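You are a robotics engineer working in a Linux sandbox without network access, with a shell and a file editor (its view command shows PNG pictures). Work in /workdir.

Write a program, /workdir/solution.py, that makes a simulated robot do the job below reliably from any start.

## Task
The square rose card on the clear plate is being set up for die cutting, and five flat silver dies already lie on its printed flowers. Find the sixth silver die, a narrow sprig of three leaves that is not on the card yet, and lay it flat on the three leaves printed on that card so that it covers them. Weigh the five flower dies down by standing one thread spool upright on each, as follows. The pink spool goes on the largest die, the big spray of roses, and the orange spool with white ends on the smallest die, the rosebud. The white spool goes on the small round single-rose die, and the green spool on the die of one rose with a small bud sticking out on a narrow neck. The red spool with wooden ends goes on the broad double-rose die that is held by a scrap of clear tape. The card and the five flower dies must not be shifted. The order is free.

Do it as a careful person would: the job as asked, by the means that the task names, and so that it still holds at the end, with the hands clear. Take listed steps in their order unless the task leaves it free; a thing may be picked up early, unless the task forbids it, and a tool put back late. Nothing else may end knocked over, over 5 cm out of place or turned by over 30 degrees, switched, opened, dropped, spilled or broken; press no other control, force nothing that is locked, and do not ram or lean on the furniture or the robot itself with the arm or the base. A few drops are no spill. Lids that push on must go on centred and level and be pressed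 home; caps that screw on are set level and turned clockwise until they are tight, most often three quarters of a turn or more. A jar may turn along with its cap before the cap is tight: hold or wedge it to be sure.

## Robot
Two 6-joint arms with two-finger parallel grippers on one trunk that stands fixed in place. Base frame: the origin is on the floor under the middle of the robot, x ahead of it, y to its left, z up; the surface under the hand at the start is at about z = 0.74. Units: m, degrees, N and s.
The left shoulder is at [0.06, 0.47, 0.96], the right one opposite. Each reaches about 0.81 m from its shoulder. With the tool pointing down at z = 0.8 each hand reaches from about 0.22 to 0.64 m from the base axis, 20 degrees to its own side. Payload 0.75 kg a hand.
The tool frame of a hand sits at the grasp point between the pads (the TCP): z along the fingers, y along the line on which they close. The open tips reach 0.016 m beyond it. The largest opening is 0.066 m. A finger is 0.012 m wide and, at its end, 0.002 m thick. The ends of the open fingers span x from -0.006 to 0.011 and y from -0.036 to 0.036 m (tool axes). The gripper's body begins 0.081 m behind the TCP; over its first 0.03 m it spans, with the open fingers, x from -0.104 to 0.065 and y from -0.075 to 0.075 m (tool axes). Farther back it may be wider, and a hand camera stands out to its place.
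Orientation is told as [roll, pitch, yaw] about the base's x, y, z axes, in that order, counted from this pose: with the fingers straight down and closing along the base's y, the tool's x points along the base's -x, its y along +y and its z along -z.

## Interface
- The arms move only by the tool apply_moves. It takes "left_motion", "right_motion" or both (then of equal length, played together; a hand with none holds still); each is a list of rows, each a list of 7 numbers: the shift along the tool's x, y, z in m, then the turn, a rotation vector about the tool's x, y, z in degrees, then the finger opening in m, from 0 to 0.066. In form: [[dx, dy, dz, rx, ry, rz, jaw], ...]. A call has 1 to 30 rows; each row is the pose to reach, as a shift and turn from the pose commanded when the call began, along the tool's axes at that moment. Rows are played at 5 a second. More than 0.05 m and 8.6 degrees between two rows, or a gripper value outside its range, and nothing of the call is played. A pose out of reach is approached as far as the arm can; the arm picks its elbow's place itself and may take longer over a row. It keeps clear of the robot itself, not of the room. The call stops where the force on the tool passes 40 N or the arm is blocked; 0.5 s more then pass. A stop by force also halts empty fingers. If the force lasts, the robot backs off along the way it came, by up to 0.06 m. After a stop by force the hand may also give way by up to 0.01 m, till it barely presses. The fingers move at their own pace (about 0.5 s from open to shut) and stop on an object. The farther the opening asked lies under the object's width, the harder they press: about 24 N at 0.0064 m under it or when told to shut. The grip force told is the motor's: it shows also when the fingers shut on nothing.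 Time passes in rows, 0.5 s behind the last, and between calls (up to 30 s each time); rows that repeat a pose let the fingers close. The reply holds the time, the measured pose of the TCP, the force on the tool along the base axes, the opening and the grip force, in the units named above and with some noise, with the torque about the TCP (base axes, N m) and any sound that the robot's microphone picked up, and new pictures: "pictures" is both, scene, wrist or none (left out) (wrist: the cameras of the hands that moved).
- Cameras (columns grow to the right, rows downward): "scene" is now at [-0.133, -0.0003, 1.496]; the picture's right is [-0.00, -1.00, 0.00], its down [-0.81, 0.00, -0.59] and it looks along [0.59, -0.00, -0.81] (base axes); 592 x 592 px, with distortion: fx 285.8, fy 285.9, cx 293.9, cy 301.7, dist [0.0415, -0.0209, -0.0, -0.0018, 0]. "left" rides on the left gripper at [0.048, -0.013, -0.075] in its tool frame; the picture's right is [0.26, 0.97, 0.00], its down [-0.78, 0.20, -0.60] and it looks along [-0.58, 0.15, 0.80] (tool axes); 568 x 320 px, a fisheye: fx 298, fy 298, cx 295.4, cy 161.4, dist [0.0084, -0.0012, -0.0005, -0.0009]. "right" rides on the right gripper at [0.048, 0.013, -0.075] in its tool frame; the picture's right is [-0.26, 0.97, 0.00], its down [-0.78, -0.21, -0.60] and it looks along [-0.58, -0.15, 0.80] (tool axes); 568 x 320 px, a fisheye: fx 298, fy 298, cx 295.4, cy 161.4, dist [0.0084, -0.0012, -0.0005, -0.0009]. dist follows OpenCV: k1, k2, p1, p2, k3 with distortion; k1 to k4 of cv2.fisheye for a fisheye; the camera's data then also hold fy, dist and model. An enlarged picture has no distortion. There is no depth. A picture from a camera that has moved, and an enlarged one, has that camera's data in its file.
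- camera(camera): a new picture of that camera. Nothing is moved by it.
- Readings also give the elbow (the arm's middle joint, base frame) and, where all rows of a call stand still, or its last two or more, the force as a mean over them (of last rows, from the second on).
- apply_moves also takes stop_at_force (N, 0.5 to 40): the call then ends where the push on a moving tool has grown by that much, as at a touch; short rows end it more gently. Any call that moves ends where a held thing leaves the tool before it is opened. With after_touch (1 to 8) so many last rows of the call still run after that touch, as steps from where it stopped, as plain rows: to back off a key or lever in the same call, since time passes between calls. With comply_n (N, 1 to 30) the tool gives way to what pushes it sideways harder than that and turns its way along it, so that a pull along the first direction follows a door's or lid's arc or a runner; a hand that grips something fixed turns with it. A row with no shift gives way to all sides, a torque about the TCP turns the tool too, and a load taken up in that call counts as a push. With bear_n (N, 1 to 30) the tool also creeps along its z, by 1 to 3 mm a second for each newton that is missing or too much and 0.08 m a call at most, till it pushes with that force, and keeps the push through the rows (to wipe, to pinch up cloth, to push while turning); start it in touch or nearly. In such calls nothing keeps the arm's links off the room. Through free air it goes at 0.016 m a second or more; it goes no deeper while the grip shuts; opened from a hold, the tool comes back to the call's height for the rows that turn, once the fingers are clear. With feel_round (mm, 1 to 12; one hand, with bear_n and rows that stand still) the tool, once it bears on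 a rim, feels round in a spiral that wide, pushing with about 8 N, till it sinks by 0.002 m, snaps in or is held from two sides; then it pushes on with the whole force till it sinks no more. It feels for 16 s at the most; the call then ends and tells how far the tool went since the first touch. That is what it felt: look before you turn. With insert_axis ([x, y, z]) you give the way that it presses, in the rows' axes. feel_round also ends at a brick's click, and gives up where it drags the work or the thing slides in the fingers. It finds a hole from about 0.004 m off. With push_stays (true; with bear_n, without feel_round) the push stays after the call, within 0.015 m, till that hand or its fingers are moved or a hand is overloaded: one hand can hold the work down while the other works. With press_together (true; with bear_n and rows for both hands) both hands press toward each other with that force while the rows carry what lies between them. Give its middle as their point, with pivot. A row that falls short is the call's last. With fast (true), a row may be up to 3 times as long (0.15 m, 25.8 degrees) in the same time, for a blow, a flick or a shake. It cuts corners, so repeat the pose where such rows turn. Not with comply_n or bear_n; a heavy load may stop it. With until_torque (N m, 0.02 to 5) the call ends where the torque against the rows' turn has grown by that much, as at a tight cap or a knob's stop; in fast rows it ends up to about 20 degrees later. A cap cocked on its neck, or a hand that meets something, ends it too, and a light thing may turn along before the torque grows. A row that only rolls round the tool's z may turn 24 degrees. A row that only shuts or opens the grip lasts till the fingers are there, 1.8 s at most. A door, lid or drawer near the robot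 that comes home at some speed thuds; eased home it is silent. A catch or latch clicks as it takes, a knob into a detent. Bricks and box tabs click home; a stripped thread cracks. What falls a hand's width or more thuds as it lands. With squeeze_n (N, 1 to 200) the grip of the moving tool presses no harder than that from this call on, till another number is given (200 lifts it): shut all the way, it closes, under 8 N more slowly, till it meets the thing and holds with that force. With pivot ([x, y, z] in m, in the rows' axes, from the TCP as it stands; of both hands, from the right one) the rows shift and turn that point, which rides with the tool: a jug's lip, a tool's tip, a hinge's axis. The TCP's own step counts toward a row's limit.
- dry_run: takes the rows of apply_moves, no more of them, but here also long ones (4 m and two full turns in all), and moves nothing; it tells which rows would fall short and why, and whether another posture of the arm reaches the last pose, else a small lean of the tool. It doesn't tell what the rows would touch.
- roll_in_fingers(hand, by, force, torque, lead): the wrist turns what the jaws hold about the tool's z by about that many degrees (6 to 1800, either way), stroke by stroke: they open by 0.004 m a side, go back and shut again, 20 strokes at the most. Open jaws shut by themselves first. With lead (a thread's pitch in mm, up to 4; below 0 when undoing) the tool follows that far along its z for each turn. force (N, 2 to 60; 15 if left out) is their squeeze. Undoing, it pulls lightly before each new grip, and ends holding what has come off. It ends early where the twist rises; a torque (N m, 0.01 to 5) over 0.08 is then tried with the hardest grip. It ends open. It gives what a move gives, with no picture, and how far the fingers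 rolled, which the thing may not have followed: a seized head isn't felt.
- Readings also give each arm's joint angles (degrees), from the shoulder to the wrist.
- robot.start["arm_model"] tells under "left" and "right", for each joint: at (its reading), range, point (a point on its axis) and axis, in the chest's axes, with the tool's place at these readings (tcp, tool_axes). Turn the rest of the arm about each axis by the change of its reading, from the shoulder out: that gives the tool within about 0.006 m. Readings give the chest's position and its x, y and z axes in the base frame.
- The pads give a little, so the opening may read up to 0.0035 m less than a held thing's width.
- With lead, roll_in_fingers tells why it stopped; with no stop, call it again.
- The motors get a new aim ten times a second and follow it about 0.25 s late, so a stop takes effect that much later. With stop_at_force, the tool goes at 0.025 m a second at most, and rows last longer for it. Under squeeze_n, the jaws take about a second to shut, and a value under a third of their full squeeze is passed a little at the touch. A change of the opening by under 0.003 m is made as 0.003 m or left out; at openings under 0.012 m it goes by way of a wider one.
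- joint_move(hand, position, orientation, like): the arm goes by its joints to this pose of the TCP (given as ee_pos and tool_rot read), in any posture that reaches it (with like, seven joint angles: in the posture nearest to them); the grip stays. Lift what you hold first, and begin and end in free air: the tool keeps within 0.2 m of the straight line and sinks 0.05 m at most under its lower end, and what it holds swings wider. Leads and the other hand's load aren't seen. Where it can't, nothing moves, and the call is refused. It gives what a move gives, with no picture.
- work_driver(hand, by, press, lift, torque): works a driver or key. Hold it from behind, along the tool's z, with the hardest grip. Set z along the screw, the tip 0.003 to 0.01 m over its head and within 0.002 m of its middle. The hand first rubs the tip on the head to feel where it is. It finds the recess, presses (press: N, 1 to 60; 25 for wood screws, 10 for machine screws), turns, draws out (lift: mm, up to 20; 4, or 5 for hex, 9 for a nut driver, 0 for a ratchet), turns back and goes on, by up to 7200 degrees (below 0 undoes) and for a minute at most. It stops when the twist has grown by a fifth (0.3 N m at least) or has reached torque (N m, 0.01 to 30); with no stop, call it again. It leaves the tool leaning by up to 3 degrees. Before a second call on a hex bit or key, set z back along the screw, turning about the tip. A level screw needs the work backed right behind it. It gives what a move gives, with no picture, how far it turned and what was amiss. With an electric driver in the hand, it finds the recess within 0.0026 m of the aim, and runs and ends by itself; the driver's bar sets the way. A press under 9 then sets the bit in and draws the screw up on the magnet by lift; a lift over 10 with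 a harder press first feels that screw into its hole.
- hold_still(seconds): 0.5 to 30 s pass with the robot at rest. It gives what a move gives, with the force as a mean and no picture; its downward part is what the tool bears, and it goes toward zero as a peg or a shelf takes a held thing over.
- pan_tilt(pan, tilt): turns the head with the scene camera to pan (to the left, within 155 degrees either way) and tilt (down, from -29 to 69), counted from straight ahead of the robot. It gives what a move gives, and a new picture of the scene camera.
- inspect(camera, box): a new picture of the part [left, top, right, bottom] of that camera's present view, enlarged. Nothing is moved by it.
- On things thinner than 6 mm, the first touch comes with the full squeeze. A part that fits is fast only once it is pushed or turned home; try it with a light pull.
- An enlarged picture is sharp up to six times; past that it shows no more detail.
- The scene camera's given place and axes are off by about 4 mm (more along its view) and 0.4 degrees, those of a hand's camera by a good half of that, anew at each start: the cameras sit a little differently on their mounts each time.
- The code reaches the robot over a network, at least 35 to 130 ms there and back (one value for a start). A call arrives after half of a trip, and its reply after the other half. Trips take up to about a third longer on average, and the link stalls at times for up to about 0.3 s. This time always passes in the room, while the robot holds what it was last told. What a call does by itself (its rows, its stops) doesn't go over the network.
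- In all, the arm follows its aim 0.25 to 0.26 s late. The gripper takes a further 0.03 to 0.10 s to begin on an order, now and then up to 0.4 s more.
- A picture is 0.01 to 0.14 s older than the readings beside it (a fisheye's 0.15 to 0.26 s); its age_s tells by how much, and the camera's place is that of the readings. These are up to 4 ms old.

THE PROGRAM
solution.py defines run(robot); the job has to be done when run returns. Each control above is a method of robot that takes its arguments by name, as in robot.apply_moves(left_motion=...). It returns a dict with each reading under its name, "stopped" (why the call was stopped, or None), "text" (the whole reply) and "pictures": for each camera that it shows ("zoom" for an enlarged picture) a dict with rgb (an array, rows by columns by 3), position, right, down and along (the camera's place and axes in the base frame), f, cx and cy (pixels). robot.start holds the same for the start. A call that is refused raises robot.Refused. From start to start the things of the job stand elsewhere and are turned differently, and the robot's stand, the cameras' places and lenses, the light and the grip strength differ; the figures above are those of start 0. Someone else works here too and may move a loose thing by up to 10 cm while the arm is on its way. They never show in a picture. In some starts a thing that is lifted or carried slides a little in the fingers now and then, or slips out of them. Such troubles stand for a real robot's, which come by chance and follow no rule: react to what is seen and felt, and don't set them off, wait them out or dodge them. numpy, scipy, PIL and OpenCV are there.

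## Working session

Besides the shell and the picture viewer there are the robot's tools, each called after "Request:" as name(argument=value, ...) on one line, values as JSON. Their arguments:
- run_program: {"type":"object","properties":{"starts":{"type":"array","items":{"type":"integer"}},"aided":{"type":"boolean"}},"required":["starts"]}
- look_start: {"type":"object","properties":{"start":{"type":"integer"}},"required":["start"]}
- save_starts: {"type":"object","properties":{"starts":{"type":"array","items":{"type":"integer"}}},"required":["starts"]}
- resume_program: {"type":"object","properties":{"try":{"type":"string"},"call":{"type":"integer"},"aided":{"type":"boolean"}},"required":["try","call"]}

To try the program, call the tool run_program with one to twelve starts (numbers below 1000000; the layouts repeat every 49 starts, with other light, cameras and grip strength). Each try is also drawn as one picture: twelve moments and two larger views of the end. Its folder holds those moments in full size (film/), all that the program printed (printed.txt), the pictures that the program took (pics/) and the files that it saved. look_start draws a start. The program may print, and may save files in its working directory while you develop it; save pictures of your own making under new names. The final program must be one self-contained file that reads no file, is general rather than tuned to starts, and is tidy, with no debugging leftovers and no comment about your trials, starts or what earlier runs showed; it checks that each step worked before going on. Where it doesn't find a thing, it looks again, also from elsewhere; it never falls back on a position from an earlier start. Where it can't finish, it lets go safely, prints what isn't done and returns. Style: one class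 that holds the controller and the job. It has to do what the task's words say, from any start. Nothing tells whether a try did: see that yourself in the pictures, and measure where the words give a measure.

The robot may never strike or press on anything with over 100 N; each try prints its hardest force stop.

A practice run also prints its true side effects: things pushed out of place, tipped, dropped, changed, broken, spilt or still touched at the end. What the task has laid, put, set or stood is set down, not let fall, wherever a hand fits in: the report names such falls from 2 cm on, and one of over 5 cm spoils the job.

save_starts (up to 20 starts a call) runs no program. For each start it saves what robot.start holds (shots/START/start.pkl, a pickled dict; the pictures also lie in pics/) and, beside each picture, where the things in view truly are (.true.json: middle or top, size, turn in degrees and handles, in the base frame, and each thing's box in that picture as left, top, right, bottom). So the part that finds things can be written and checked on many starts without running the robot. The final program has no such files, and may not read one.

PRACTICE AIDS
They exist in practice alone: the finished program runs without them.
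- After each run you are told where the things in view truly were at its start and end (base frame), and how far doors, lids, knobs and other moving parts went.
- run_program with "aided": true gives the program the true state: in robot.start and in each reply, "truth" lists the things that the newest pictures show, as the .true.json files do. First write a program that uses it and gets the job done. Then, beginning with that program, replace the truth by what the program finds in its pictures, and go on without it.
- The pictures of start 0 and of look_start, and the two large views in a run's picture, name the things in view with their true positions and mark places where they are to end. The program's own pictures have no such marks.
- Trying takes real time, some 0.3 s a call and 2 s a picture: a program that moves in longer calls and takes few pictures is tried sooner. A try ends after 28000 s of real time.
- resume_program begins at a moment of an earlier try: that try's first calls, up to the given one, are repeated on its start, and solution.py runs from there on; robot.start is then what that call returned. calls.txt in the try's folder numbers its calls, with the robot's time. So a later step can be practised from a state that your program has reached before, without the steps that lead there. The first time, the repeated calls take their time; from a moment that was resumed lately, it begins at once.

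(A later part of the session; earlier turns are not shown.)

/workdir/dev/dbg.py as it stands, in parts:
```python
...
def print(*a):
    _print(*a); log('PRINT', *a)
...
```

Request:
run_program(starts=[426,413,438,396,411,417,403,421,428,435,408,400])

```text
start 426: the program ran to its end; ended at 259 s after 203 calls; force stops 0; side effects: none; picture: runs/084_start426/film.png
truly, at the start (base frame, m): leaf trio die middle [0.571, -0.201, 0.837], turned -90.0 degrees; leaves printed on the pink topper top [0.575, -0.006, 0.746], turned -92.0 degrees; thread spool middle [0.356, 0.227, 0.762], turned 45.0 degrees; rose spray die middle [0.52, 0.071, 0.746], turned -92.0 degrees; thread spool middle [0.385, -0.113, 0.762], turned -15.0 degrees; rose and bud die middle [0.494, 0.012, 0.746], turned -92.0 degrees; thread spool middle [0.345, 0.123, 0.762], turned -43.0 degrees; double rose die middle [0.578, 0.093, 0.746], turned -92.0 degrees; thread spool middle [0.486, 0.299, 0.762], turned -59.0 degrees; single rose die middle [0.59, 0.036, 0.746], turned -92.0 degrees; thread spool middle [0.382, 0.022, 0.762], turned -74.0 degrees; rosebud die middle [0.542, 0.002, 0.746], turned -92.0 degrees; brown non-stick liner middle [0.524, 0.084, 0.74], turned -90.0 degrees; scored cutting plate middle [0.518, 0.051, 0.744], turned -91.0 degrees; pink rose topper card middle [0.539, 0.051, 0.746], turned -92.0 degrees; pink silicone mat middle [0.558, 0.063, 0.741], turned -90.0 degrees
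truly, at the end (base frame, m): leaf trio die middle [0.574, -0.006, 0.746], turned -93.0 degrees; leaves printed on the pink topper top [0.575, -0.006, 0.746], turned -92.0 degrees; thread spool middle [0.517, 0.073, 0.768], turned 54.0 degrees; rose spray die middle [0.52, 0.071, 0.746], turned -92.0 degrees; thread spool middle [0.494, 0.008, 0.768], turned 19.0 degrees; rose and bud die middle [0.494, 0.012, 0.746], turned -92.0 degrees; thread spool middle [0.577, 0.093, 0.768], turned -9.0 degrees; double rose die middle [0.578, 0.093, 0.746], turned -92.0 degrees; thread spool middle [0.59, 0.037, 0.768], turned -16.0 degrees; single rose die middle [0.59, 0.036, 0.746], turned -92.0 degrees; thread spool middle [0.541, 0.005, 0.768], turned -35.0 degrees; frosted plastic shim middle [0.39, 0.474, 0.74], turned -52.0 degrees; bead jar lid middle [0.57, -0.2, 0.829], turned -90.0 degrees; bead jar middle [0.57, -0.2, 0.786], turned -90.0 degrees; clear grid ruler middle [0.635, 0.424, 0.741], turned 23.0 degrees; lamp head middle [0.677, 0.213, 1.196], turned to -0.0 degrees (shut 0.0, open 60.0)
truly, parts that move: lamp switch turns from -9 (shut) to 9 (open) degrees: 9 at the start, 9 to 9 on the way, 9 at the end; lamp head turns from 0 (shut) to 60 (open) degrees: -0 at the start, -0 to -0 on the way, -0 at the end

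start 413: the program ran to its end; ended at 288 s after 212 calls; force stops 0; side effects: none; picture: runs/084_start413/film.png
truly, at the start (base frame, m): leaf trio die middle [0.571, -0.201, 0.837], turned -90.0 degrees; leaves printed on the pink topper top [0.575, -0.006, 0.746], turned -92.0 degrees; thread spool middle [0.36, 0.264, 0.762], turned -132.0 degrees; rose spray die middle [0.52, 0.071, 0.746], turned -92.0 degrees; thread spool middle [0.356, -0.016, 0.762], turned 44.0 degrees; rose and bud die middle [0.494, 0.012, 0.746], turned -92.0 degrees; thread spool middle [0.382, 0.143, 0.762], turned 88.0 degrees; double rose die middle [0.578, 0.093, 0.746], turned -92.0 degrees; thread spool middle [0.421, 0.297, 0.762], turned -159.0 degrees; single rose die middle [0.59, 0.036, 0.746], turned -92.0 degrees; thread spool middle [0.368, 0.041, 0.762], turned 113.0 degrees; rosebud die middle [0.542, 0.002, 0.746], turned -92.0 degrees; lamp head middle [0.677, 0.213, 1.196], turned to -0.0 degrees (shut 0.0, open 60.0); brown non-stick liner middle [0.524, 0.084, 0.74], turned -90.0 degrees; scored cutting plate middle [0.518, 0.051, 0.744], turned -91.0 degrees; frosted plastic shim middle [0.391, 0.474, 0.74], turned -52.0 degrees
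truly, at the end (base frame, m): leaf trio die middle [0.576, -0.004, 0.746], turned -93.0 degrees; thread spool middle [0.516, 0.072, 0.768], turned -88.0 degrees; rose spray die middle [0.52, 0.071, 0.746], turned -92.0 degrees; thread spool middle [0.491, 0.009, 0.768], turned 76.0 degrees; rose and bud die middle [0.494, 0.012, 0.746], turned -92.0 degrees; thread spool middle [0.577, 0.094, 0.768], turned 138.0 degrees; double rose die middle [0.578, 0.093, 0.746], turned -92.0 degrees; thread spool middle [0.59, 0.037, 0.768], turned -104.0 degrees; single rose die middle [0.59, 0.036, 0.746], turned -92.0 degrees; thread spool middle [0.542, 0.006, 0.768], turned 79.0 degrees; rosebud die middle [0.542, 0.002, 0.746], turned -92.0 degrees; frosted plastic shim middle [0.391, 0.474, 0.74], turned -52.0 degrees; bead jar lid middle [0.57, -0.2, 0.829], turned -90.0 degrees; bead jar middle [0.57, -0.2, 0.786], turned -90.0 degrees; clear grid ruler middle [0.635, 0.424, 0.741], turned 23.0 degrees; lamp head middle [0.677, 0.213, 1.196], turned to -0.0 degrees (shut 0.0, open 60.0)
truly, parts that move: lamp head turns from 0 (shut) to 60 (open) degrees: -0 at the start, -0 to -0 on the way, -0 at the end; lamp switch turns from -9 (shut) to 9 (open) degrees: 9 at the start, 9 to 9 on the way, 9 at the end
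the white spool is not where it was seen

start 438: the program ran to its end; ended at 284 s after 205 calls; force stops 0; side effects: none; picture: runs/084_start438/film.png
truly, at the start (base frame, m): leaf trio die middle [0.571, -0.201, 0.837], turned -90.0 degrees; leaves printed on the pink topper top [0.575, -0.006, 0.746], turned -92.0 degrees; thread spool middle [0.35, 0.235, 0.762], turned -96.0 degrees; rose spray die middle [0.52, 0.071, 0.746], turned -92.0 degrees; thread spool middle [0.344, -0.118, 0.762], turned -100.0 degrees; rose and bud die middle [0.494, 0.012, 0.746], turned -92.0 degrees; thread spool middle [0.377, 0.111, 0.762], turned 24.0 degrees; double rose die middle [0.578, 0.093, 0.746], turned -92.0 degrees; thread spool middle [0.416, 0.271, 0.762], turned 29.0 degrees; single rose die middle [0.59, 0.036, 0.746], turned -92.0 degrees; thread spool middle [0.361, -0.034, 0.762], turned 68.0 degrees; rosebud die middle [0.542, 0.002, 0.746], turned -92.0 degrees; lamp head middle [0.677, 0.213, 1.196], turned to -0.0 degrees (shut 0.0, open 60.0); brown non-stick liner middle [0.524, 0.084, 0.74], turned -90.0 degrees; scored cutting plate middle [0.518, 0.051, 0.744], turned -91.0 degrees; pink rose topper card middle [0.539, 0.051, 0.746], turned -92.0 degrees
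truly, at the end (base frame, m): leaf trio die middle [0.574, -0.007, 0.746], turned -93.0 degrees; leaves printed on the pink topper top [0.575, -0.006, 0.746], turned -92.0 degrees; thread spool middle [0.516, 0.074, 0.768], turned -58.0 degrees; rose spray die middle [0.52, 0.071, 0.746], turned -92.0 degrees; thread spool middle [0.492, 0.007, 0.768], turned -63.0 degrees; rose and bud die middle [0.494, 0.012, 0.746], turned -92.0 degrees; thread spool middle [0.578, 0.093, 0.768], turned 5.0 degrees; double rose die middle [0.578, 0.093, 0.746], turned -92.0 degrees; thread spool middle [0.589, 0.037, 0.768], turned 89.0 degrees; single rose die middle [0.59, 0.036, 0.746], turned -92.0 degrees; thread spool middle [0.541, 0.005, 0.768], turned 102.0 degrees; rosebud die middle [0.542, 0.002, 0.746], turned -92.0 degrees; frosted plastic shim middle [0.391, 0.474, 0.74], turned -52.0 degrees; bead jar lid middle [0.57, -0.2, 0.829], turned -90.0 degrees; bead jar middle [0.57, -0.2, 0.786], turned -90.0 degrees; clear grid ruler middle [0.635, 0.424, 0.741], turned 23.0 degrees
truly, parts that move: lamp head turns from 0 (shut) to 60 (open) degrees: -0 at the start, -0 to -0 on the way, -0 at the end
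the orange spool is not where it was seen

start 396: the program ran to its end; ended at 307 s after 220 calls; force stops 0; side effects: none; picture: runs/084_start396/film.png
truly, at the start (base frame, m): leaf trio die middle [0.471, -0.301, 0.837], turned -90.0 degrees; leaves printed on the pink topper top [0.475, -0.106, 0.746], turned -92.0 degrees; thread spool middle [0.242, 0.082, 0.762], turned 159.0 degrees; rose spray die middle [0.42, -0.029, 0.746], turned -92.0 degrees; thread spool middle [0.276, -0.217, 0.762], turned 149.0 degrees; rose and bud die middle [0.394, -0.088, 0.746], turned -92.0 degrees; thread spool middle [0.27, 0.018, 0.762], turned -155.0 degrees; double rose die middle [0.478, -0.007, 0.746], turned -92.0 degrees; thread spool middle [0.38, 0.198, 0.762], turned -17.0 degrees; single rose die middle [0.49, -0.064, 0.746], turned -92.0 degrees; thread spool middle [0.263, -0.121, 0.762], turned 105.0 degrees; rosebud die middle [0.442, -0.098, 0.746], turned -92.0 degrees; bead jar lid middle [0.47, -0.3, 0.829], turned -90.0 degrees; bead jar middle [0.47, -0.3, 0.786], turned -90.0 degrees; brown non-stick liner middle [0.424, -0.016, 0.74], turned -90.0 degrees; scored cutting plate middle [0.418, -0.049, 0.744], turned -91.0 degrees
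truly, at the end (base frame, m): leaf trio die middle [0.474, -0.107, 0.746], turned -93.0 degrees; leaves printed on the pink topper top [0.475, -0.106, 0.746], turned -92.0 degrees; thread spool middle [0.416, -0.026, 0.768], turned -100.0 degrees; rose spray die middle [0.42, -0.029, 0.746], turned -92.0 degrees; thread spool middle [0.391, -0.092, 0.768], turned 78.0 degrees; rose and bud die middle [0.394, -0.088, 0.746], turned -92.0 degrees; thread spool middle [0.478, -0.007, 0.768], turned -108.0 degrees; double rose die middle [0.478, -0.007, 0.746], turned -92.0 degrees; thread spool middle [0.49, -0.063, 0.768], turned -131.0 degrees; single rose die middle [0.49, -0.064, 0.746], turned -92.0 degrees; thread spool middle [0.439, -0.096, 0.768], turned 38.0 degrees; rosebud die middle [0.441, -0.097, 0.746], turned -92.0 degrees; bead jar lid middle [0.47, -0.3, 0.829], turned -90.0 degrees; frosted plastic shim middle [0.291, 0.374, 0.74], turned -52.0 degrees; bead jar middle [0.47, -0.3, 0.786], turned -90.0 degrees; clear grid ruler middle [0.535, 0.324, 0.741], turned 23.0 degrees
truly, parts that move: lamp switch turns from -9 (shut) to 9 (open) degrees: 9 at the start, 9 to 9 on the way, 9 at the end

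start 411: the program ran to its end; ended at 308 s after 233 calls; force stops 0; side effects: none; picture: runs/084_start411/film.png
truly, at the start (base frame, m): leaf trio die middle [0.471, -0.301, 0.837], turned -90.0 degrees; leaves printed on the pink topper top [0.475, -0.106, 0.746], turned -92.0 degrees; thread spool middle [0.322, 0.156, 0.762], turned 69.0 degrees; rose spray die middle [0.42, -0.029, 0.746], turned -92.0 degrees; thread spool middle [0.266, -0.169, 0.762], turned 164.0 degrees; rose and bud die middle [0.394, -0.088, 0.746], turned -92.0 degrees; thread spool middle [0.246, 0.07, 0.762], turned 127.0 degrees; double rose die middle [0.478, -0.007, 0.746], turned -92.0 degrees; thread spool middle [0.395, 0.196, 0.762], turned 84.0 degrees; single rose die middle [0.49, -0.064, 0.746], turned -92.0 degrees; thread spool middle [0.283, -0.07, 0.762], turned 66.0 degrees; rosebud die middle [0.442, -0.098, 0.746], turned -92.0 degrees; bead jar lid middle [0.47, -0.3, 0.829], turned -90.0 degrees; bead jar middle [0.47, -0.3, 0.786], turned -90.0 degrees; lamp head middle [0.577, 0.113, 1.196], turned to -0.0 degrees (shut 0.0, open 60.0); scored cutting plate middle [0.418, -0.049, 0.744], turned -91.0 degrees
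truly, at the end (base frame, m): leaf trio die middle [0.475, -0.106, 0.746], turned -93.0 degrees; leaves printed on the pink topper top [0.475, -0.106, 0.746], turned -92.0 degrees; thread spool middle [0.417, -0.027, 0.768], turned 115.0 degrees; rose spray die middle [0.42, -0.029, 0.746], turned -92.0 degrees; thread spool middle [0.393, -0.092, 0.768], turned 94.0 degrees; rose and bud die middle [0.394, -0.088, 0.746], turned -92.0 degrees; thread spool middle [0.476, -0.009, 0.768], turned -146.0 degrees; double rose die middle [0.478, -0.007, 0.746], turned -92.0 degrees; thread spool middle [0.49, -0.062, 0.768], turned -46.0 degrees; single rose die middle [0.49, -0.064, 0.746], turned -92.0 degrees; thread spool middle [0.441, -0.093, 0.768], turned 18.0 degrees; rosebud die middle [0.442, -0.098, 0.746], turned -92.0 degrees; bead jar lid middle [0.47, -0.3, 0.829], turned -90.0 degrees; frosted plastic shim middle [0.291, 0.374, 0.74], turned -52.0 degrees; bead jar middle [0.47, -0.3, 0.786], turned -90.0 degrees; clear grid ruler middle [0.535, 0.324, 0.741], turned 23.0 degrees
truly, parts that move: lamp head turns from 0 (shut) to 60 (open) degrees: -0 at the start, -0 to -0 on the way, -0 at the end; lamp switch turns from -9 (shut) to 9 (open) degrees: 9 at the start, 9 to 9 on the way, 9 at the end

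start 417: the program ran to its end; ended at 301 s after 229 calls; force stops 0; side effects: none; picture: runs/084_start417/film.png
truly, at the start (base frame, m): leaf trio die middle [0.571, -0.301, 0.837], turned -90.0 degrees; leaves printed on the pink topper top [0.575, -0.106, 0.746], turned -92.0 degrees; thread spool middle [0.399, 0.155, 0.762], turned -142.0 degrees; rose spray die middle [0.52, -0.029, 0.746], turned -92.0 degrees; thread spool middle [0.436, -0.228, 0.762], turned -151.0 degrees; rose and bud die middle [0.494, -0.088, 0.746], turned -92.0 degrees; thread spool middle [0.382, 0.078, 0.762], turned -175.0 degrees; double rose die middle [0.578, -0.007, 0.746], turned -92.0 degrees; thread spool middle [0.452, 0.145, 0.762], turned -19.0 degrees; single rose die middle [0.59, -0.064, 0.746], turned -92.0 degrees; thread spool middle [0.352, -0.136, 0.762], turned 9.0 degrees; rosebud die middle [0.542, -0.098, 0.746], turned -92.0 degrees; bead jar lid middle [0.57, -0.3, 0.829], turned -90.0 degrees; bead jar middle [0.57, -0.3, 0.786], turned -90.0 degrees; frosted plastic shim middle [0.39, 0.374, 0.74], turned -52.0 degrees; brown non-stick liner middle [0.524, -0.016, 0.74], turned -90.0 degrees
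truly, at the end (base frame, m): leaf trio die middle [0.575, -0.105, 0.746], turned -92.0 degrees; leaves printed on the pink topper top [0.575, -0.106, 0.746], turned -92.0 degrees; thread spool middle [0.516, -0.027, 0.768], turned -87.0 degrees; rose spray die middle [0.52, -0.029, 0.746], turned -92.0 degrees; thread spool middle [0.492, -0.092, 0.768], turned -163.0 degrees; rose and bud die middle [0.494, -0.088, 0.746], turned -92.0 degrees; thread spool middle [0.577, -0.006, 0.768], turned 132.0 degrees; double rose die middle [0.578, -0.007, 0.746], turned -92.0 degrees; thread spool middle [0.588, -0.063, 0.768], turned -96.0 degrees; single rose die middle [0.59, -0.064, 0.746], turned -92.0 degrees; thread spool middle [0.541, -0.094, 0.768], turned -2.0 degrees; rosebud die middle [0.542, -0.098, 0.746], turned -92.0 degrees; frosted plastic shim middle [0.39, 0.374, 0.74], turned -52.0 degrees; bead jar lid middle [0.57, -0.3, 0.829], turned -90.0 degrees; bead jar middle [0.57, -0.3, 0.786], turned -90.0 degrees; smooth top plate middle [0.415, 0.655, 0.742], turned -1.0 degrees

start 403: the program ran to its end; ended at 272 s after 205 calls; force stops 0; side effects: none; picture: runs/084_start403/film.png
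truly, at the start (base frame, m): leaf trio die middle [0.471, -0.201, 0.837], turned -90.0 degrees; leaves printed on the pink topper top [0.475, -0.006, 0.746], turned -92.0 degrees; thread spool middle [0.245, 0.265, 0.762], turned -38.0 degrees; rose spray die middle [0.42, 0.071, 0.746], turned -92.0 degrees; thread spool middle [0.262, -0.062, 0.762], turned -84.0 degrees; rose and bud die middle [0.394, 0.012, 0.746], turned -92.0 degrees; thread spool middle [0.247, 0.197, 0.762], turned 6.0 degrees; double rose die middle [0.478, 0.093, 0.746], turned -92.0 degrees; thread spool middle [0.317, 0.298, 0.762], turned 60.0 degrees; single rose die middle [0.49, 0.036, 0.746], turned -92.0 degrees; thread spool middle [0.256, 0.049, 0.762], turned 134.0 degrees; rosebud die middle [0.442, 0.002, 0.746], turned -92.0 degrees; lamp head middle [0.577, 0.213, 1.196], turned to -0.0 degrees (shut 0.0, open 60.0); lamp switch middle [0.611, 0.308, 0.786], turned to 9.0 degrees (shut -9.0, open 9.0); brown non-stick liner middle [0.424, 0.084, 0.74], turned -90.0 degrees; scored cutting plate middle [0.418, 0.051, 0.744], turned -91.0 degrees
truly, at the end (base frame, m): leaf trio die middle [0.475, -0.006, 0.746], turned -93.0 degrees; thread spool middle [0.416, 0.072, 0.768], turned 73.0 degrees; rose spray die middle [0.42, 0.071, 0.746], turned -92.0 degrees; thread spool middle [0.393, 0.008, 0.768], turned -28.0 degrees; rose and bud die middle [0.394, 0.012, 0.746], turned -92.0 degrees; thread spool middle [0.476, 0.092, 0.768], turned 90.0 degrees; double rose die middle [0.478, 0.093, 0.746], turned -92.0 degrees; thread spool middle [0.489, 0.036, 0.768], turned 85.0 degrees; single rose die middle [0.49, 0.036, 0.746], turned -92.0 degrees; thread spool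 middle [0.441, 0.005, 0.768], turned 66.0 degrees; rosebud die middle [0.442, 0.002, 0.746], turned -92.0 degrees; frosted plastic shim middle [0.291, 0.474, 0.74], turned -52.0 degrees; bead jar lid middle [0.47, -0.2, 0.829], turned -90.0 degrees; bead jar middle [0.47, -0.2, 0.786], turned -90.0 degrees; clear grid ruler middle [0.535, 0.424, 0.741], turned 23.0 degrees; lamp head middle [0.577, 0.213, 1.196], turned to -0.0 degrees (shut 0.0, open 60.0)
truly, parts that move: lamp head turns from 0 (shut) to 60 (open) degrees: -0 at the start, -0 to -0 on the way, -0 at the end; lamp switch turns from -9 (shut) to 9 (open) degrees: 9 at the start, 9 to 9 on the way, 9 at the end
the white spool is not where it was seen

start 421: the program ran to its end; ended at 278 s after 206 calls; force stops 0; side effects: none; picture: runs/084_start421/film.png
truly, at the start (base frame, m): leaf trio die middle [0.521, -0.201, 0.837], turned -90.0 degrees; leaves printed on the pink topper top [0.525, -0.006, 0.746], turned -92.0 degrees; thread spool middle [0.297, 0.275, 0.762], turned 162.0 degrees; rose spray die middle [0.47, 0.071, 0.746], turned -92.0 degrees; thread spool middle [0.342, -0.119, 0.762], turned 80.0 degrees; rose and bud die middle [0.444, 0.012, 0.746], turned -92.0 degrees; thread spool middle [0.296, 0.158, 0.762], turned 153.0 degrees; double rose die middle [0.528, 0.093, 0.746], turned -92.0 degrees; thread spool middle [0.361, 0.28, 0.762], turned -98.0 degrees; single rose die middle [0.54, 0.036, 0.746], turned -92.0 degrees; thread spool middle [0.316, -0.072, 0.762], turned -98.0 degrees; rosebud die middle [0.492, 0.002, 0.746], turned -92.0 degrees; lamp head middle [0.627, 0.213, 1.196], turned to -0.0 degrees (shut 0.0, open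 60.0); brown non-stick liner middle [0.474, 0.084, 0.74], turned -90.0 degrees; scored cutting plate middle [0.468, 0.051, 0.744], turned -91.0 degrees; pink rose topper card middle [0.489, 0.051, 0.746], turned -92.0 degrees
truly, at the end (base frame, m): leaf trio die middle [0.525, -0.006, 0.746], turned -92.0 degrees; thread spool middle [0.466, 0.073, 0.768], turned -161.0 degrees; rose spray die middle [0.47, 0.071, 0.746], turned -92.0 degrees; thread spool middle [0.442, 0.01, 0.768], turned 61.0 degrees; rose and bud die middle [0.444, 0.012, 0.746], turned -92.0 degrees; thread spool middle [0.526, 0.094, 0.768], turned -172.0 degrees; double rose die middle [0.528, 0.093, 0.746], turned -92.0 degrees; thread spool middle [0.539, 0.037, 0.768], turned -167.0 degrees; single rose die middle [0.54, 0.036, 0.746], turned -92.0 degrees; thread spool middle [0.491, 0.005, 0.768], turned -51.0 degrees; rosebud die middle [0.492, 0.002, 0.746], turned -92.0 degrees; frosted plastic shim middle [0.34, 0.474, 0.74], turned -52.0 degrees; bead jar lid middle [0.52, -0.2, 0.829], turned -90.0 degrees; bead jar middle [0.52, -0.2, 0.786], turned -90.0 degrees; clear grid ruler middle [0.585, 0.424, 0.741], turned 23.0 degrees; lamp head middle [0.627, 0.213, 1.196], turned to -0.0 degrees (shut 0.0, open 60.0)
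truly, parts that move: lamp head turns from 0 (shut) to 60 (open) degrees: -0 at the start, -0 to -0 on the way, -0 at the end
the pink spool is not where it was seen

start 428: the program ran to its end; ended at 280 s after 210 calls; force stops 0; side effects: none; picture: runs/084_start428/film.png
truly, at the start (base frame, m): leaf trio die middle [0.471, -0.251, 0.837], turned -90.0 degrees; leaves printed on the pink topper top [0.475, -0.056, 0.746], turned -92.0 degrees; thread spool middle [0.302, 0.22, 0.762], turned -132.0 degrees; rose spray die middle [0.42, 0.021, 0.746], turned -92.0 degrees; thread spool middle [0.25, -0.103, 0.762], turned -132.0 degrees; rose and bud die middle [0.394, -0.038, 0.746], turned -92.0 degrees; thread spool middle [0.242, 0.161, 0.762], turned -2.0 degrees; double rose die middle [0.478, 0.043, 0.746], turned -92.0 degrees; thread spool middle [0.355, 0.244, 0.762], turned -15.0 degrees; single rose die middle [0.49, -0.014, 0.746], turned -92.0 degrees; thread spool middle [0.26, -0.012, 0.762], turned -78.0 degrees; rosebud die middle [0.442, -0.048, 0.746], turned -92.0 degrees; bead jar lid middle [0.47, -0.25, 0.829], turned -90.0 degrees; bead jar middle [0.47, -0.25, 0.786], turned -90.0 degrees; scored cutting plate middle [0.418, 0.001, 0.744], turned -91.0 degrees; pink rose topper card middle [0.439, 0.001, 0.746], turned -92.0 degrees
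truly, at the end (base frame, m): leaf trio die middle [0.474, -0.055, 0.746], turned -93.0 degrees; thread spool middle [0.417, 0.023, 0.768], turned -62.0 degrees; rose spray die middle [0.42, 0.021, 0.746], turned -92.0 degrees; thread spool middle [0.393, -0.04, 0.768], turned 117.0 degrees; rose and bud die middle [0.394, -0.038, 0.746], turned -92.0 degrees; thread spool middle [0.477, 0.041, 0.768], turned 102.0 degrees; double rose die middle [0.478, 0.043, 0.746], turned -92.0 degrees; thread spool middle [0.49, -0.012, 0.768], turned -86.0 degrees; single rose die middle [0.49, -0.014, 0.746], turned -92.0 degrees; thread spool middle [0.441, -0.043, 0.768], turned -146.0 degrees; rosebud die middle [0.442, -0.048, 0.746], turned -92.0 degrees; bead jar lid middle [0.47, -0.25, 0.829], turned -90.0 degrees; frosted plastic shim middle [0.29, 0.424, 0.74], turned -52.0 degrees; bead jar middle [0.47, -0.25, 0.786], turned -90.0 degrees; clear grid ruler middle [0.535, 0.374, 0.741], turned 23.0 degrees; lamp switch middle [0.611, 0.258, 0.786], turned to 9.0 degrees (shut -9.0, open 9.0)
truly, parts that move: lamp head turns from 0 (shut) to 60 (open) degrees: -0 at the start, -0 to -0 on the way, -0 at the end; lamp switch turns from -9 (shut) to 9 (open) degrees: 9 at the start, 9 to 9 on the way, 9 at the end

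start 435: the program ran to its end; ended at 320 s after 244 calls; force stops 0; side effects: none; picture: runs/084_start435/film.png
truly, at the start (base frame, m): leaf trio die middle [0.521, -0.301, 0.837], turned -90.0 degrees; leaves printed on the pink topper top [0.525, -0.106, 0.746], turned -92.0 degrees; thread spool middle [0.325, 0.094, 0.762], turned 11.0 degrees; rose spray die middle [0.47, -0.029, 0.746], turned -92.0 degrees; thread spool middle [0.335, -0.2, 0.762], turned 96.0 degrees; rose and bud die middle [0.444, -0.088, 0.746], turned -92.0 degrees; thread spool middle [0.295, 0.018, 0.762], turned 35.0 degrees; double rose die middle [0.528, -0.007, 0.746], turned -92.0 degrees; thread spool middle [0.42, 0.196, 0.762], turned 26.0 degrees; single rose die middle [0.54, -0.064, 0.746], turned -92.0 degrees; thread spool middle [0.329, -0.088, 0.762], turned -143.0 degrees; rosebud die middle [0.492, -0.098, 0.746], turned -92.0 degrees; lamp head middle [0.627, 0.113, 1.196], turned to -0.0 degrees (shut 0.0, open 60.0); bead jar lid middle [0.52, -0.3, 0.829], turned -90.0 degrees; brown non-stick liner middle [0.474, -0.016, 0.74], turned -90.0 degrees; scored cutting plate middle [0.468, -0.049, 0.744], turned -91.0 degrees
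truly, at the end (base frame, m): leaf trio die middle [0.523, -0.107, 0.746], turned -92.0 degrees; leaves printed on the pink topper top [0.525, -0.106, 0.746], turned -92.0 degrees; thread spool middle [0.467, -0.027, 0.768], turned 14.0 degrees; rose spray die middle [0.47, -0.029, 0.746], turned -92.0 degrees; thread spool middle [0.443, -0.091, 0.768], turned 76.0 degrees; rose and bud die middle [0.444, -0.088, 0.746], turned -92.0 degrees; thread spool middle [0.528, -0.007, 0.768], turned 92.0 degrees; double rose die middle [0.528, -0.007, 0.746], turned -92.0 degrees; thread spool middle [0.54, -0.064, 0.768], turned -50.0 degrees; single rose die middle [0.54, -0.064, 0.746], turned -92.0 degrees; thread spool middle [0.492, -0.095, 0.768], turned -157.0 degrees; rosebud die middle [0.492, -0.098, 0.746], turned -92.0 degrees; bead jar lid middle [0.52, -0.3, 0.829], turned -90.0 degrees; frosted plastic shim middle [0.341, 0.374, 0.74], turned -52.0 degrees; bead jar middle [0.52, -0.3, 0.786], turned -90.0 degrees; clear grid ruler middle [0.585, 0.324, 0.741], turned 23.0 degrees
truly, parts that move: lamp head turns from 0 (shut) to 60 (open) degrees: -0 at the start, -0 to -0 on the way, -0 at the end

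start 408: the program ran to its end; ended at 256 s after 198 calls; force stops 0; side effects: none; picture: runs/084_start408/film.png
truly, at the start (base frame, m): leaf trio die middle [0.521, -0.251, 0.837], turned -90.0 degrees; leaves printed on the pink topper top [0.525, -0.056, 0.746], turned -92.0 degrees; thread spool middle [0.333, 0.184, 0.762], turned 132.0 degrees; rose spray die middle [0.47, 0.021, 0.746], turned -92.0 degrees; thread spool middle [0.331, -0.144, 0.762], turned 154.0 degrees; rose and bud die middle [0.444, -0.038, 0.746], turned -92.0 degrees; thread spool middle [0.325, 0.129, 0.762], turned -42.0 degrees; double rose die middle [0.528, 0.043, 0.746], turned -92.0 degrees; thread spool middle [0.416, 0.229, 0.762], turned -139.0 degrees; single rose die middle [0.54, -0.014, 0.746], turned -92.0 degrees; thread spool middle [0.307, -0.07, 0.762], turned 33.0 degrees; rosebud die middle [0.492, -0.048, 0.746], turned -92.0 degrees; brown non-stick liner middle [0.474, 0.034, 0.74], turned -90.0 degrees; lamp head middle [0.627, 0.163, 1.196], turned to -0.0 degrees (shut 0.0, open 60.0); scored cutting plate middle [0.468, 0.001, 0.744], turned -91.0 degrees; pink rose topper card middle [0.489, 0.001, 0.746], turned -92.0 degrees
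truly, at the end (base frame, m): leaf trio die middle [0.525, -0.056, 0.746], turned -92.0 degrees; leaves printed on the pink topper top [0.525, -0.056, 0.746], turned -92.0 degrees; thread spool middle [0.467, 0.022, 0.768], turned 171.0 degrees; rose spray die middle [0.47, 0.021, 0.746], turned -92.0 degrees; thread spool middle [0.443, -0.042, 0.768], turned 132.0 degrees; rose and bud die middle [0.444, -0.038, 0.746], turned -92.0 degrees; thread spool middle [0.528, 0.043, 0.768], turned 7.0 degrees; double rose die middle [0.528, 0.043, 0.746], turned -92.0 degrees; thread spool middle [0.539, -0.013, 0.768], turned -90.0 degrees; single rose die middle [0.54, -0.014, 0.746], turned -92.0 degrees; thread spool middle [0.492, -0.044, 0.768], turned 0.0 degrees; rosebud die middle [0.492, -0.048, 0.746], turned -92.0 degrees; frosted plastic shim middle [0.341, 0.424, 0.74], turned -52.0 degrees; bead jar lid middle [0.52, -0.25, 0.829], turned -90.0 degrees; bead jar middle [0.52, -0.25, 0.786], turned -90.0 degrees; clear grid ruler middle [0.585, 0.374, 0.741], turned 23.0 degrees
truly, parts that move: lamp head turns from 0 (shut) to 60 (open) degrees: -0 at the start, -0 to -0 on the way, -0 at the end; lamp switch turns from -9 (shut) to 9 (open) degrees: 9 at the start, 9 to 9 on the way, 9 at the end

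start 400: the program ran to its end; ended at 298 s after 217 calls; force stops 0; side effects: none; picture: runs/084_start400/film.png
truly, at the start (base frame, m): leaf trio die middle [0.571, -0.201, 0.837], turned -90.0 degrees; leaves printed on the pink topper top [0.575, -0.006, 0.746], turned -92.0 degrees; thread spool middle [0.364, 0.29, 0.762], turned 24.0 degrees; rose spray die middle [0.52, 0.071, 0.746], turned -92.0 degrees; thread spool middle [0.364, -0.053, 0.762], turned -93.0 degrees; rose and bud die middle [0.494, 0.012, 0.746], turned -92.0 degrees; thread spool middle [0.358, 0.125, 0.762], turned -124.0 degrees; double rose die middle [0.578, 0.093, 0.746], turned -92.0 degrees; thread spool middle [0.425, 0.296, 0.762], turned -142.0 degrees; single rose die middle [0.59, 0.036, 0.746], turned -92.0 degrees; thread spool middle [0.352, 0.052, 0.762], turned -78.0 degrees; rosebud die middle [0.542, 0.002, 0.746], turned -92.0 degrees; brown non-stick liner middle [0.524, 0.084, 0.74], turned -90.0 degrees; scored cutting plate middle [0.518, 0.051, 0.744], turned -91.0 degrees; lamp head middle [0.677, 0.213, 1.196], turned to -0.0 degrees (shut 0.0, open 60.0); pink rose topper card middle [0.539, 0.051, 0.746], turned -92.0 degrees
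truly, at the end (base frame, m): leaf trio die middle [0.573, -0.007, 0.746], turned -93.0 degrees; thread spool middle [0.517, 0.072, 0.768], turned 65.0 degrees; rose spray die middle [0.52, 0.071, 0.746], turned -92.0 degrees; thread spool middle [0.492, 0.008, 0.768], turned -59.0 degrees; rose and bud die middle [0.494, 0.012, 0.746], turned -92.0 degrees; thread spool middle [0.575, 0.092, 0.768], turned -70.0 degrees; double rose die middle [0.578, 0.093, 0.746], turned -92.0 degrees; thread spool middle [0.589, 0.038, 0.768], turned -93.0 degrees; single rose die middle [0.59, 0.036, 0.746], turned -92.0 degrees; thread spool middle [0.541, 0.006, 0.768], turned -114.0 degrees; rosebud die middle [0.542, 0.002, 0.746], turned -92.0 degrees; frosted plastic shim middle [0.39, 0.474, 0.74], turned -52.0 degrees; bead jar lid middle [0.57, -0.2, 0.829], turned -90.0 degrees; bead jar middle [0.57, -0.2, 0.786], turned -90.0 degrees; clear grid ruler middle [0.635, 0.424, 0.741], turned 23.0 degrees; lamp head middle [0.677, 0.213, 1.196], turned to -0.0 degrees (shut 0.0, open 60.0)
truly, parts that move: lamp head turns from 0 (shut) to 60 (open) degrees: -0 at the start, -0 to -0 on the way, -0 at the end; lamp switch turns from -9 (shut) to 9 (open) degrees: 9 at the start, 9 to 9 on the way, 9 at the end
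the white spool is not where it was seen
```

```bash
cd /workdir && cmp solution.py final_v4.py && echo same && wc -l solution.py && python -c "import ast;ast.parse(open('solution.py').read());print('ok')" && ls runs | tail -15 && ls runs/084_start426 && ls runs/084_start426/pics | tail -5 && grep -nE "open\(|truth|imwrite|pickle|np\.save|json|start[0-9]|debug|DEBUG" solution.py
```

```text
same
1469 solution.py
ok
082_start387
083_start372
083_start377
084_start396
084_start400
084_start403
084_start408
084_start411
084_start413
084_start417
084_start421
084_start426
084_start428
084_start435
084_start438
calls.txt
film
film.png
pics
printed.txt
solution.py
232_left.png
234_zoom.json
234_zoom.png
235_zoom.json
235_zoom.png
```

View /workdir/runs/084_start426/film.png

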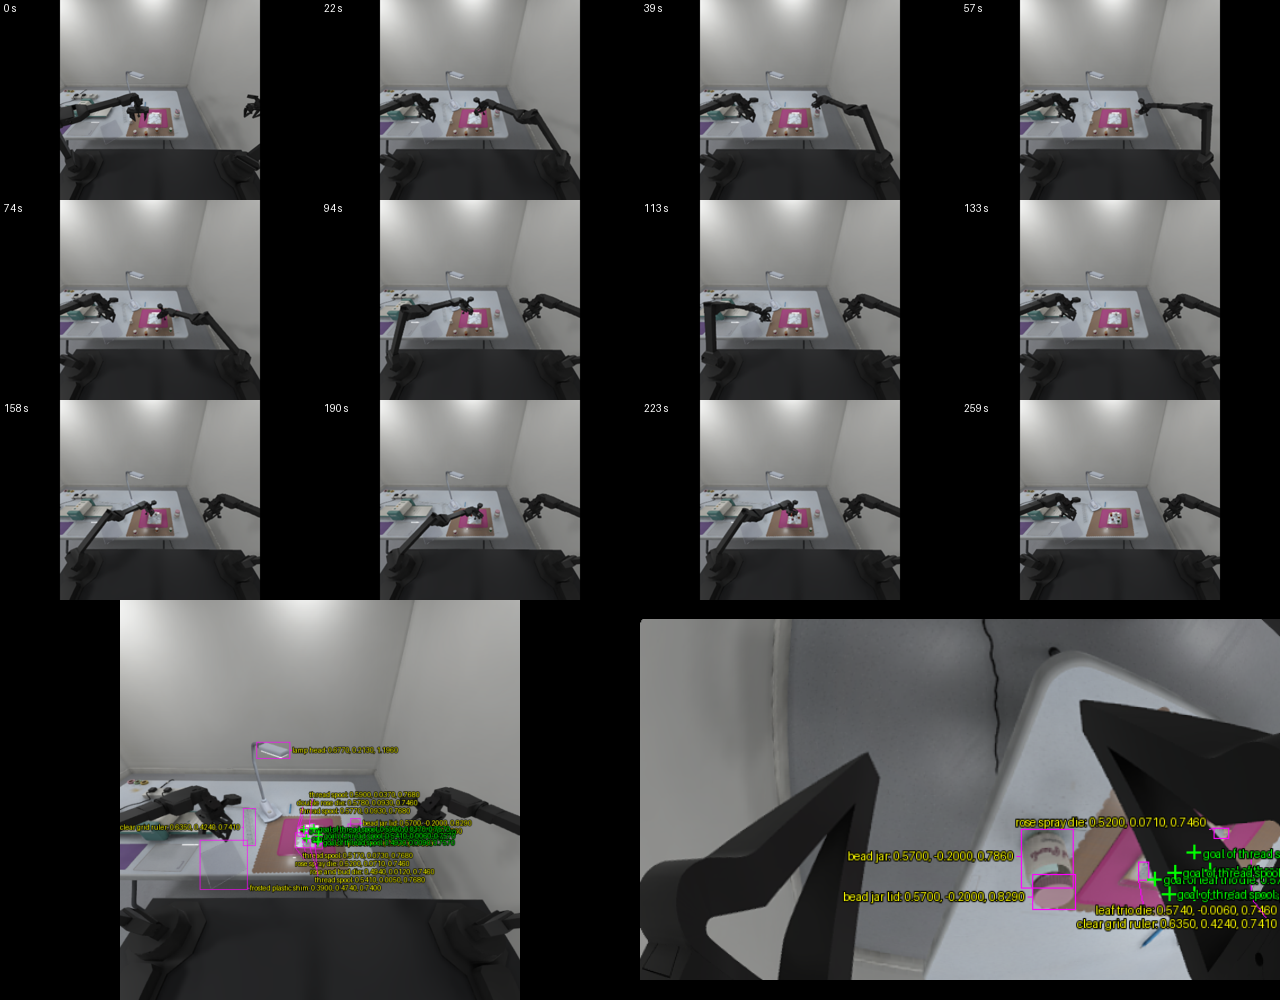

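View /workdir/runs/084_start426/pics/235_zoom.png

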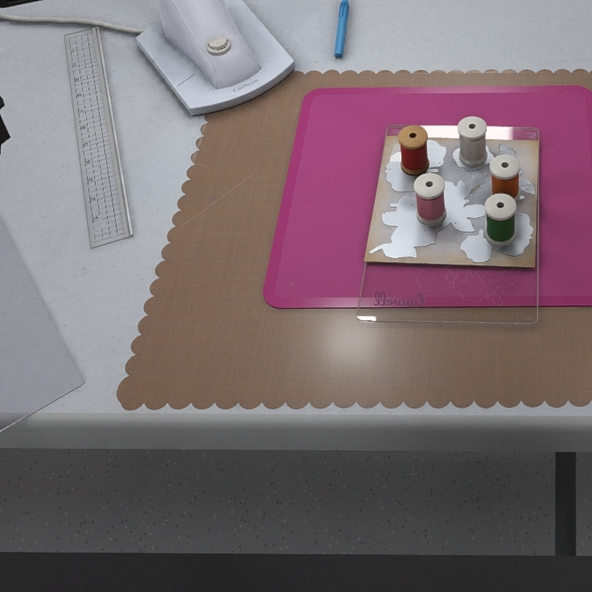

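```bash
cd /workdir && for d in runs/084_*; do echo "== $d"; cmp $d/solution.py solution.py; cat $d/printed.txt | tail -12; done
```

```text
== runs/084_start396
== runs/084_start400
the white spool is not where it was seen
== runs/084_start403
the white spool is not where it was seen
== runs/084_start408
== runs/084_start411
== runs/084_start413
the white spool is not where it was seen
== runs/084_start417
== runs/084_start421
the pink spool is not where it was seen
== runs/084_start426
== runs/084_start428
== runs/084_start435
== runs/084_start438
the orange spool is not where it was seen
```

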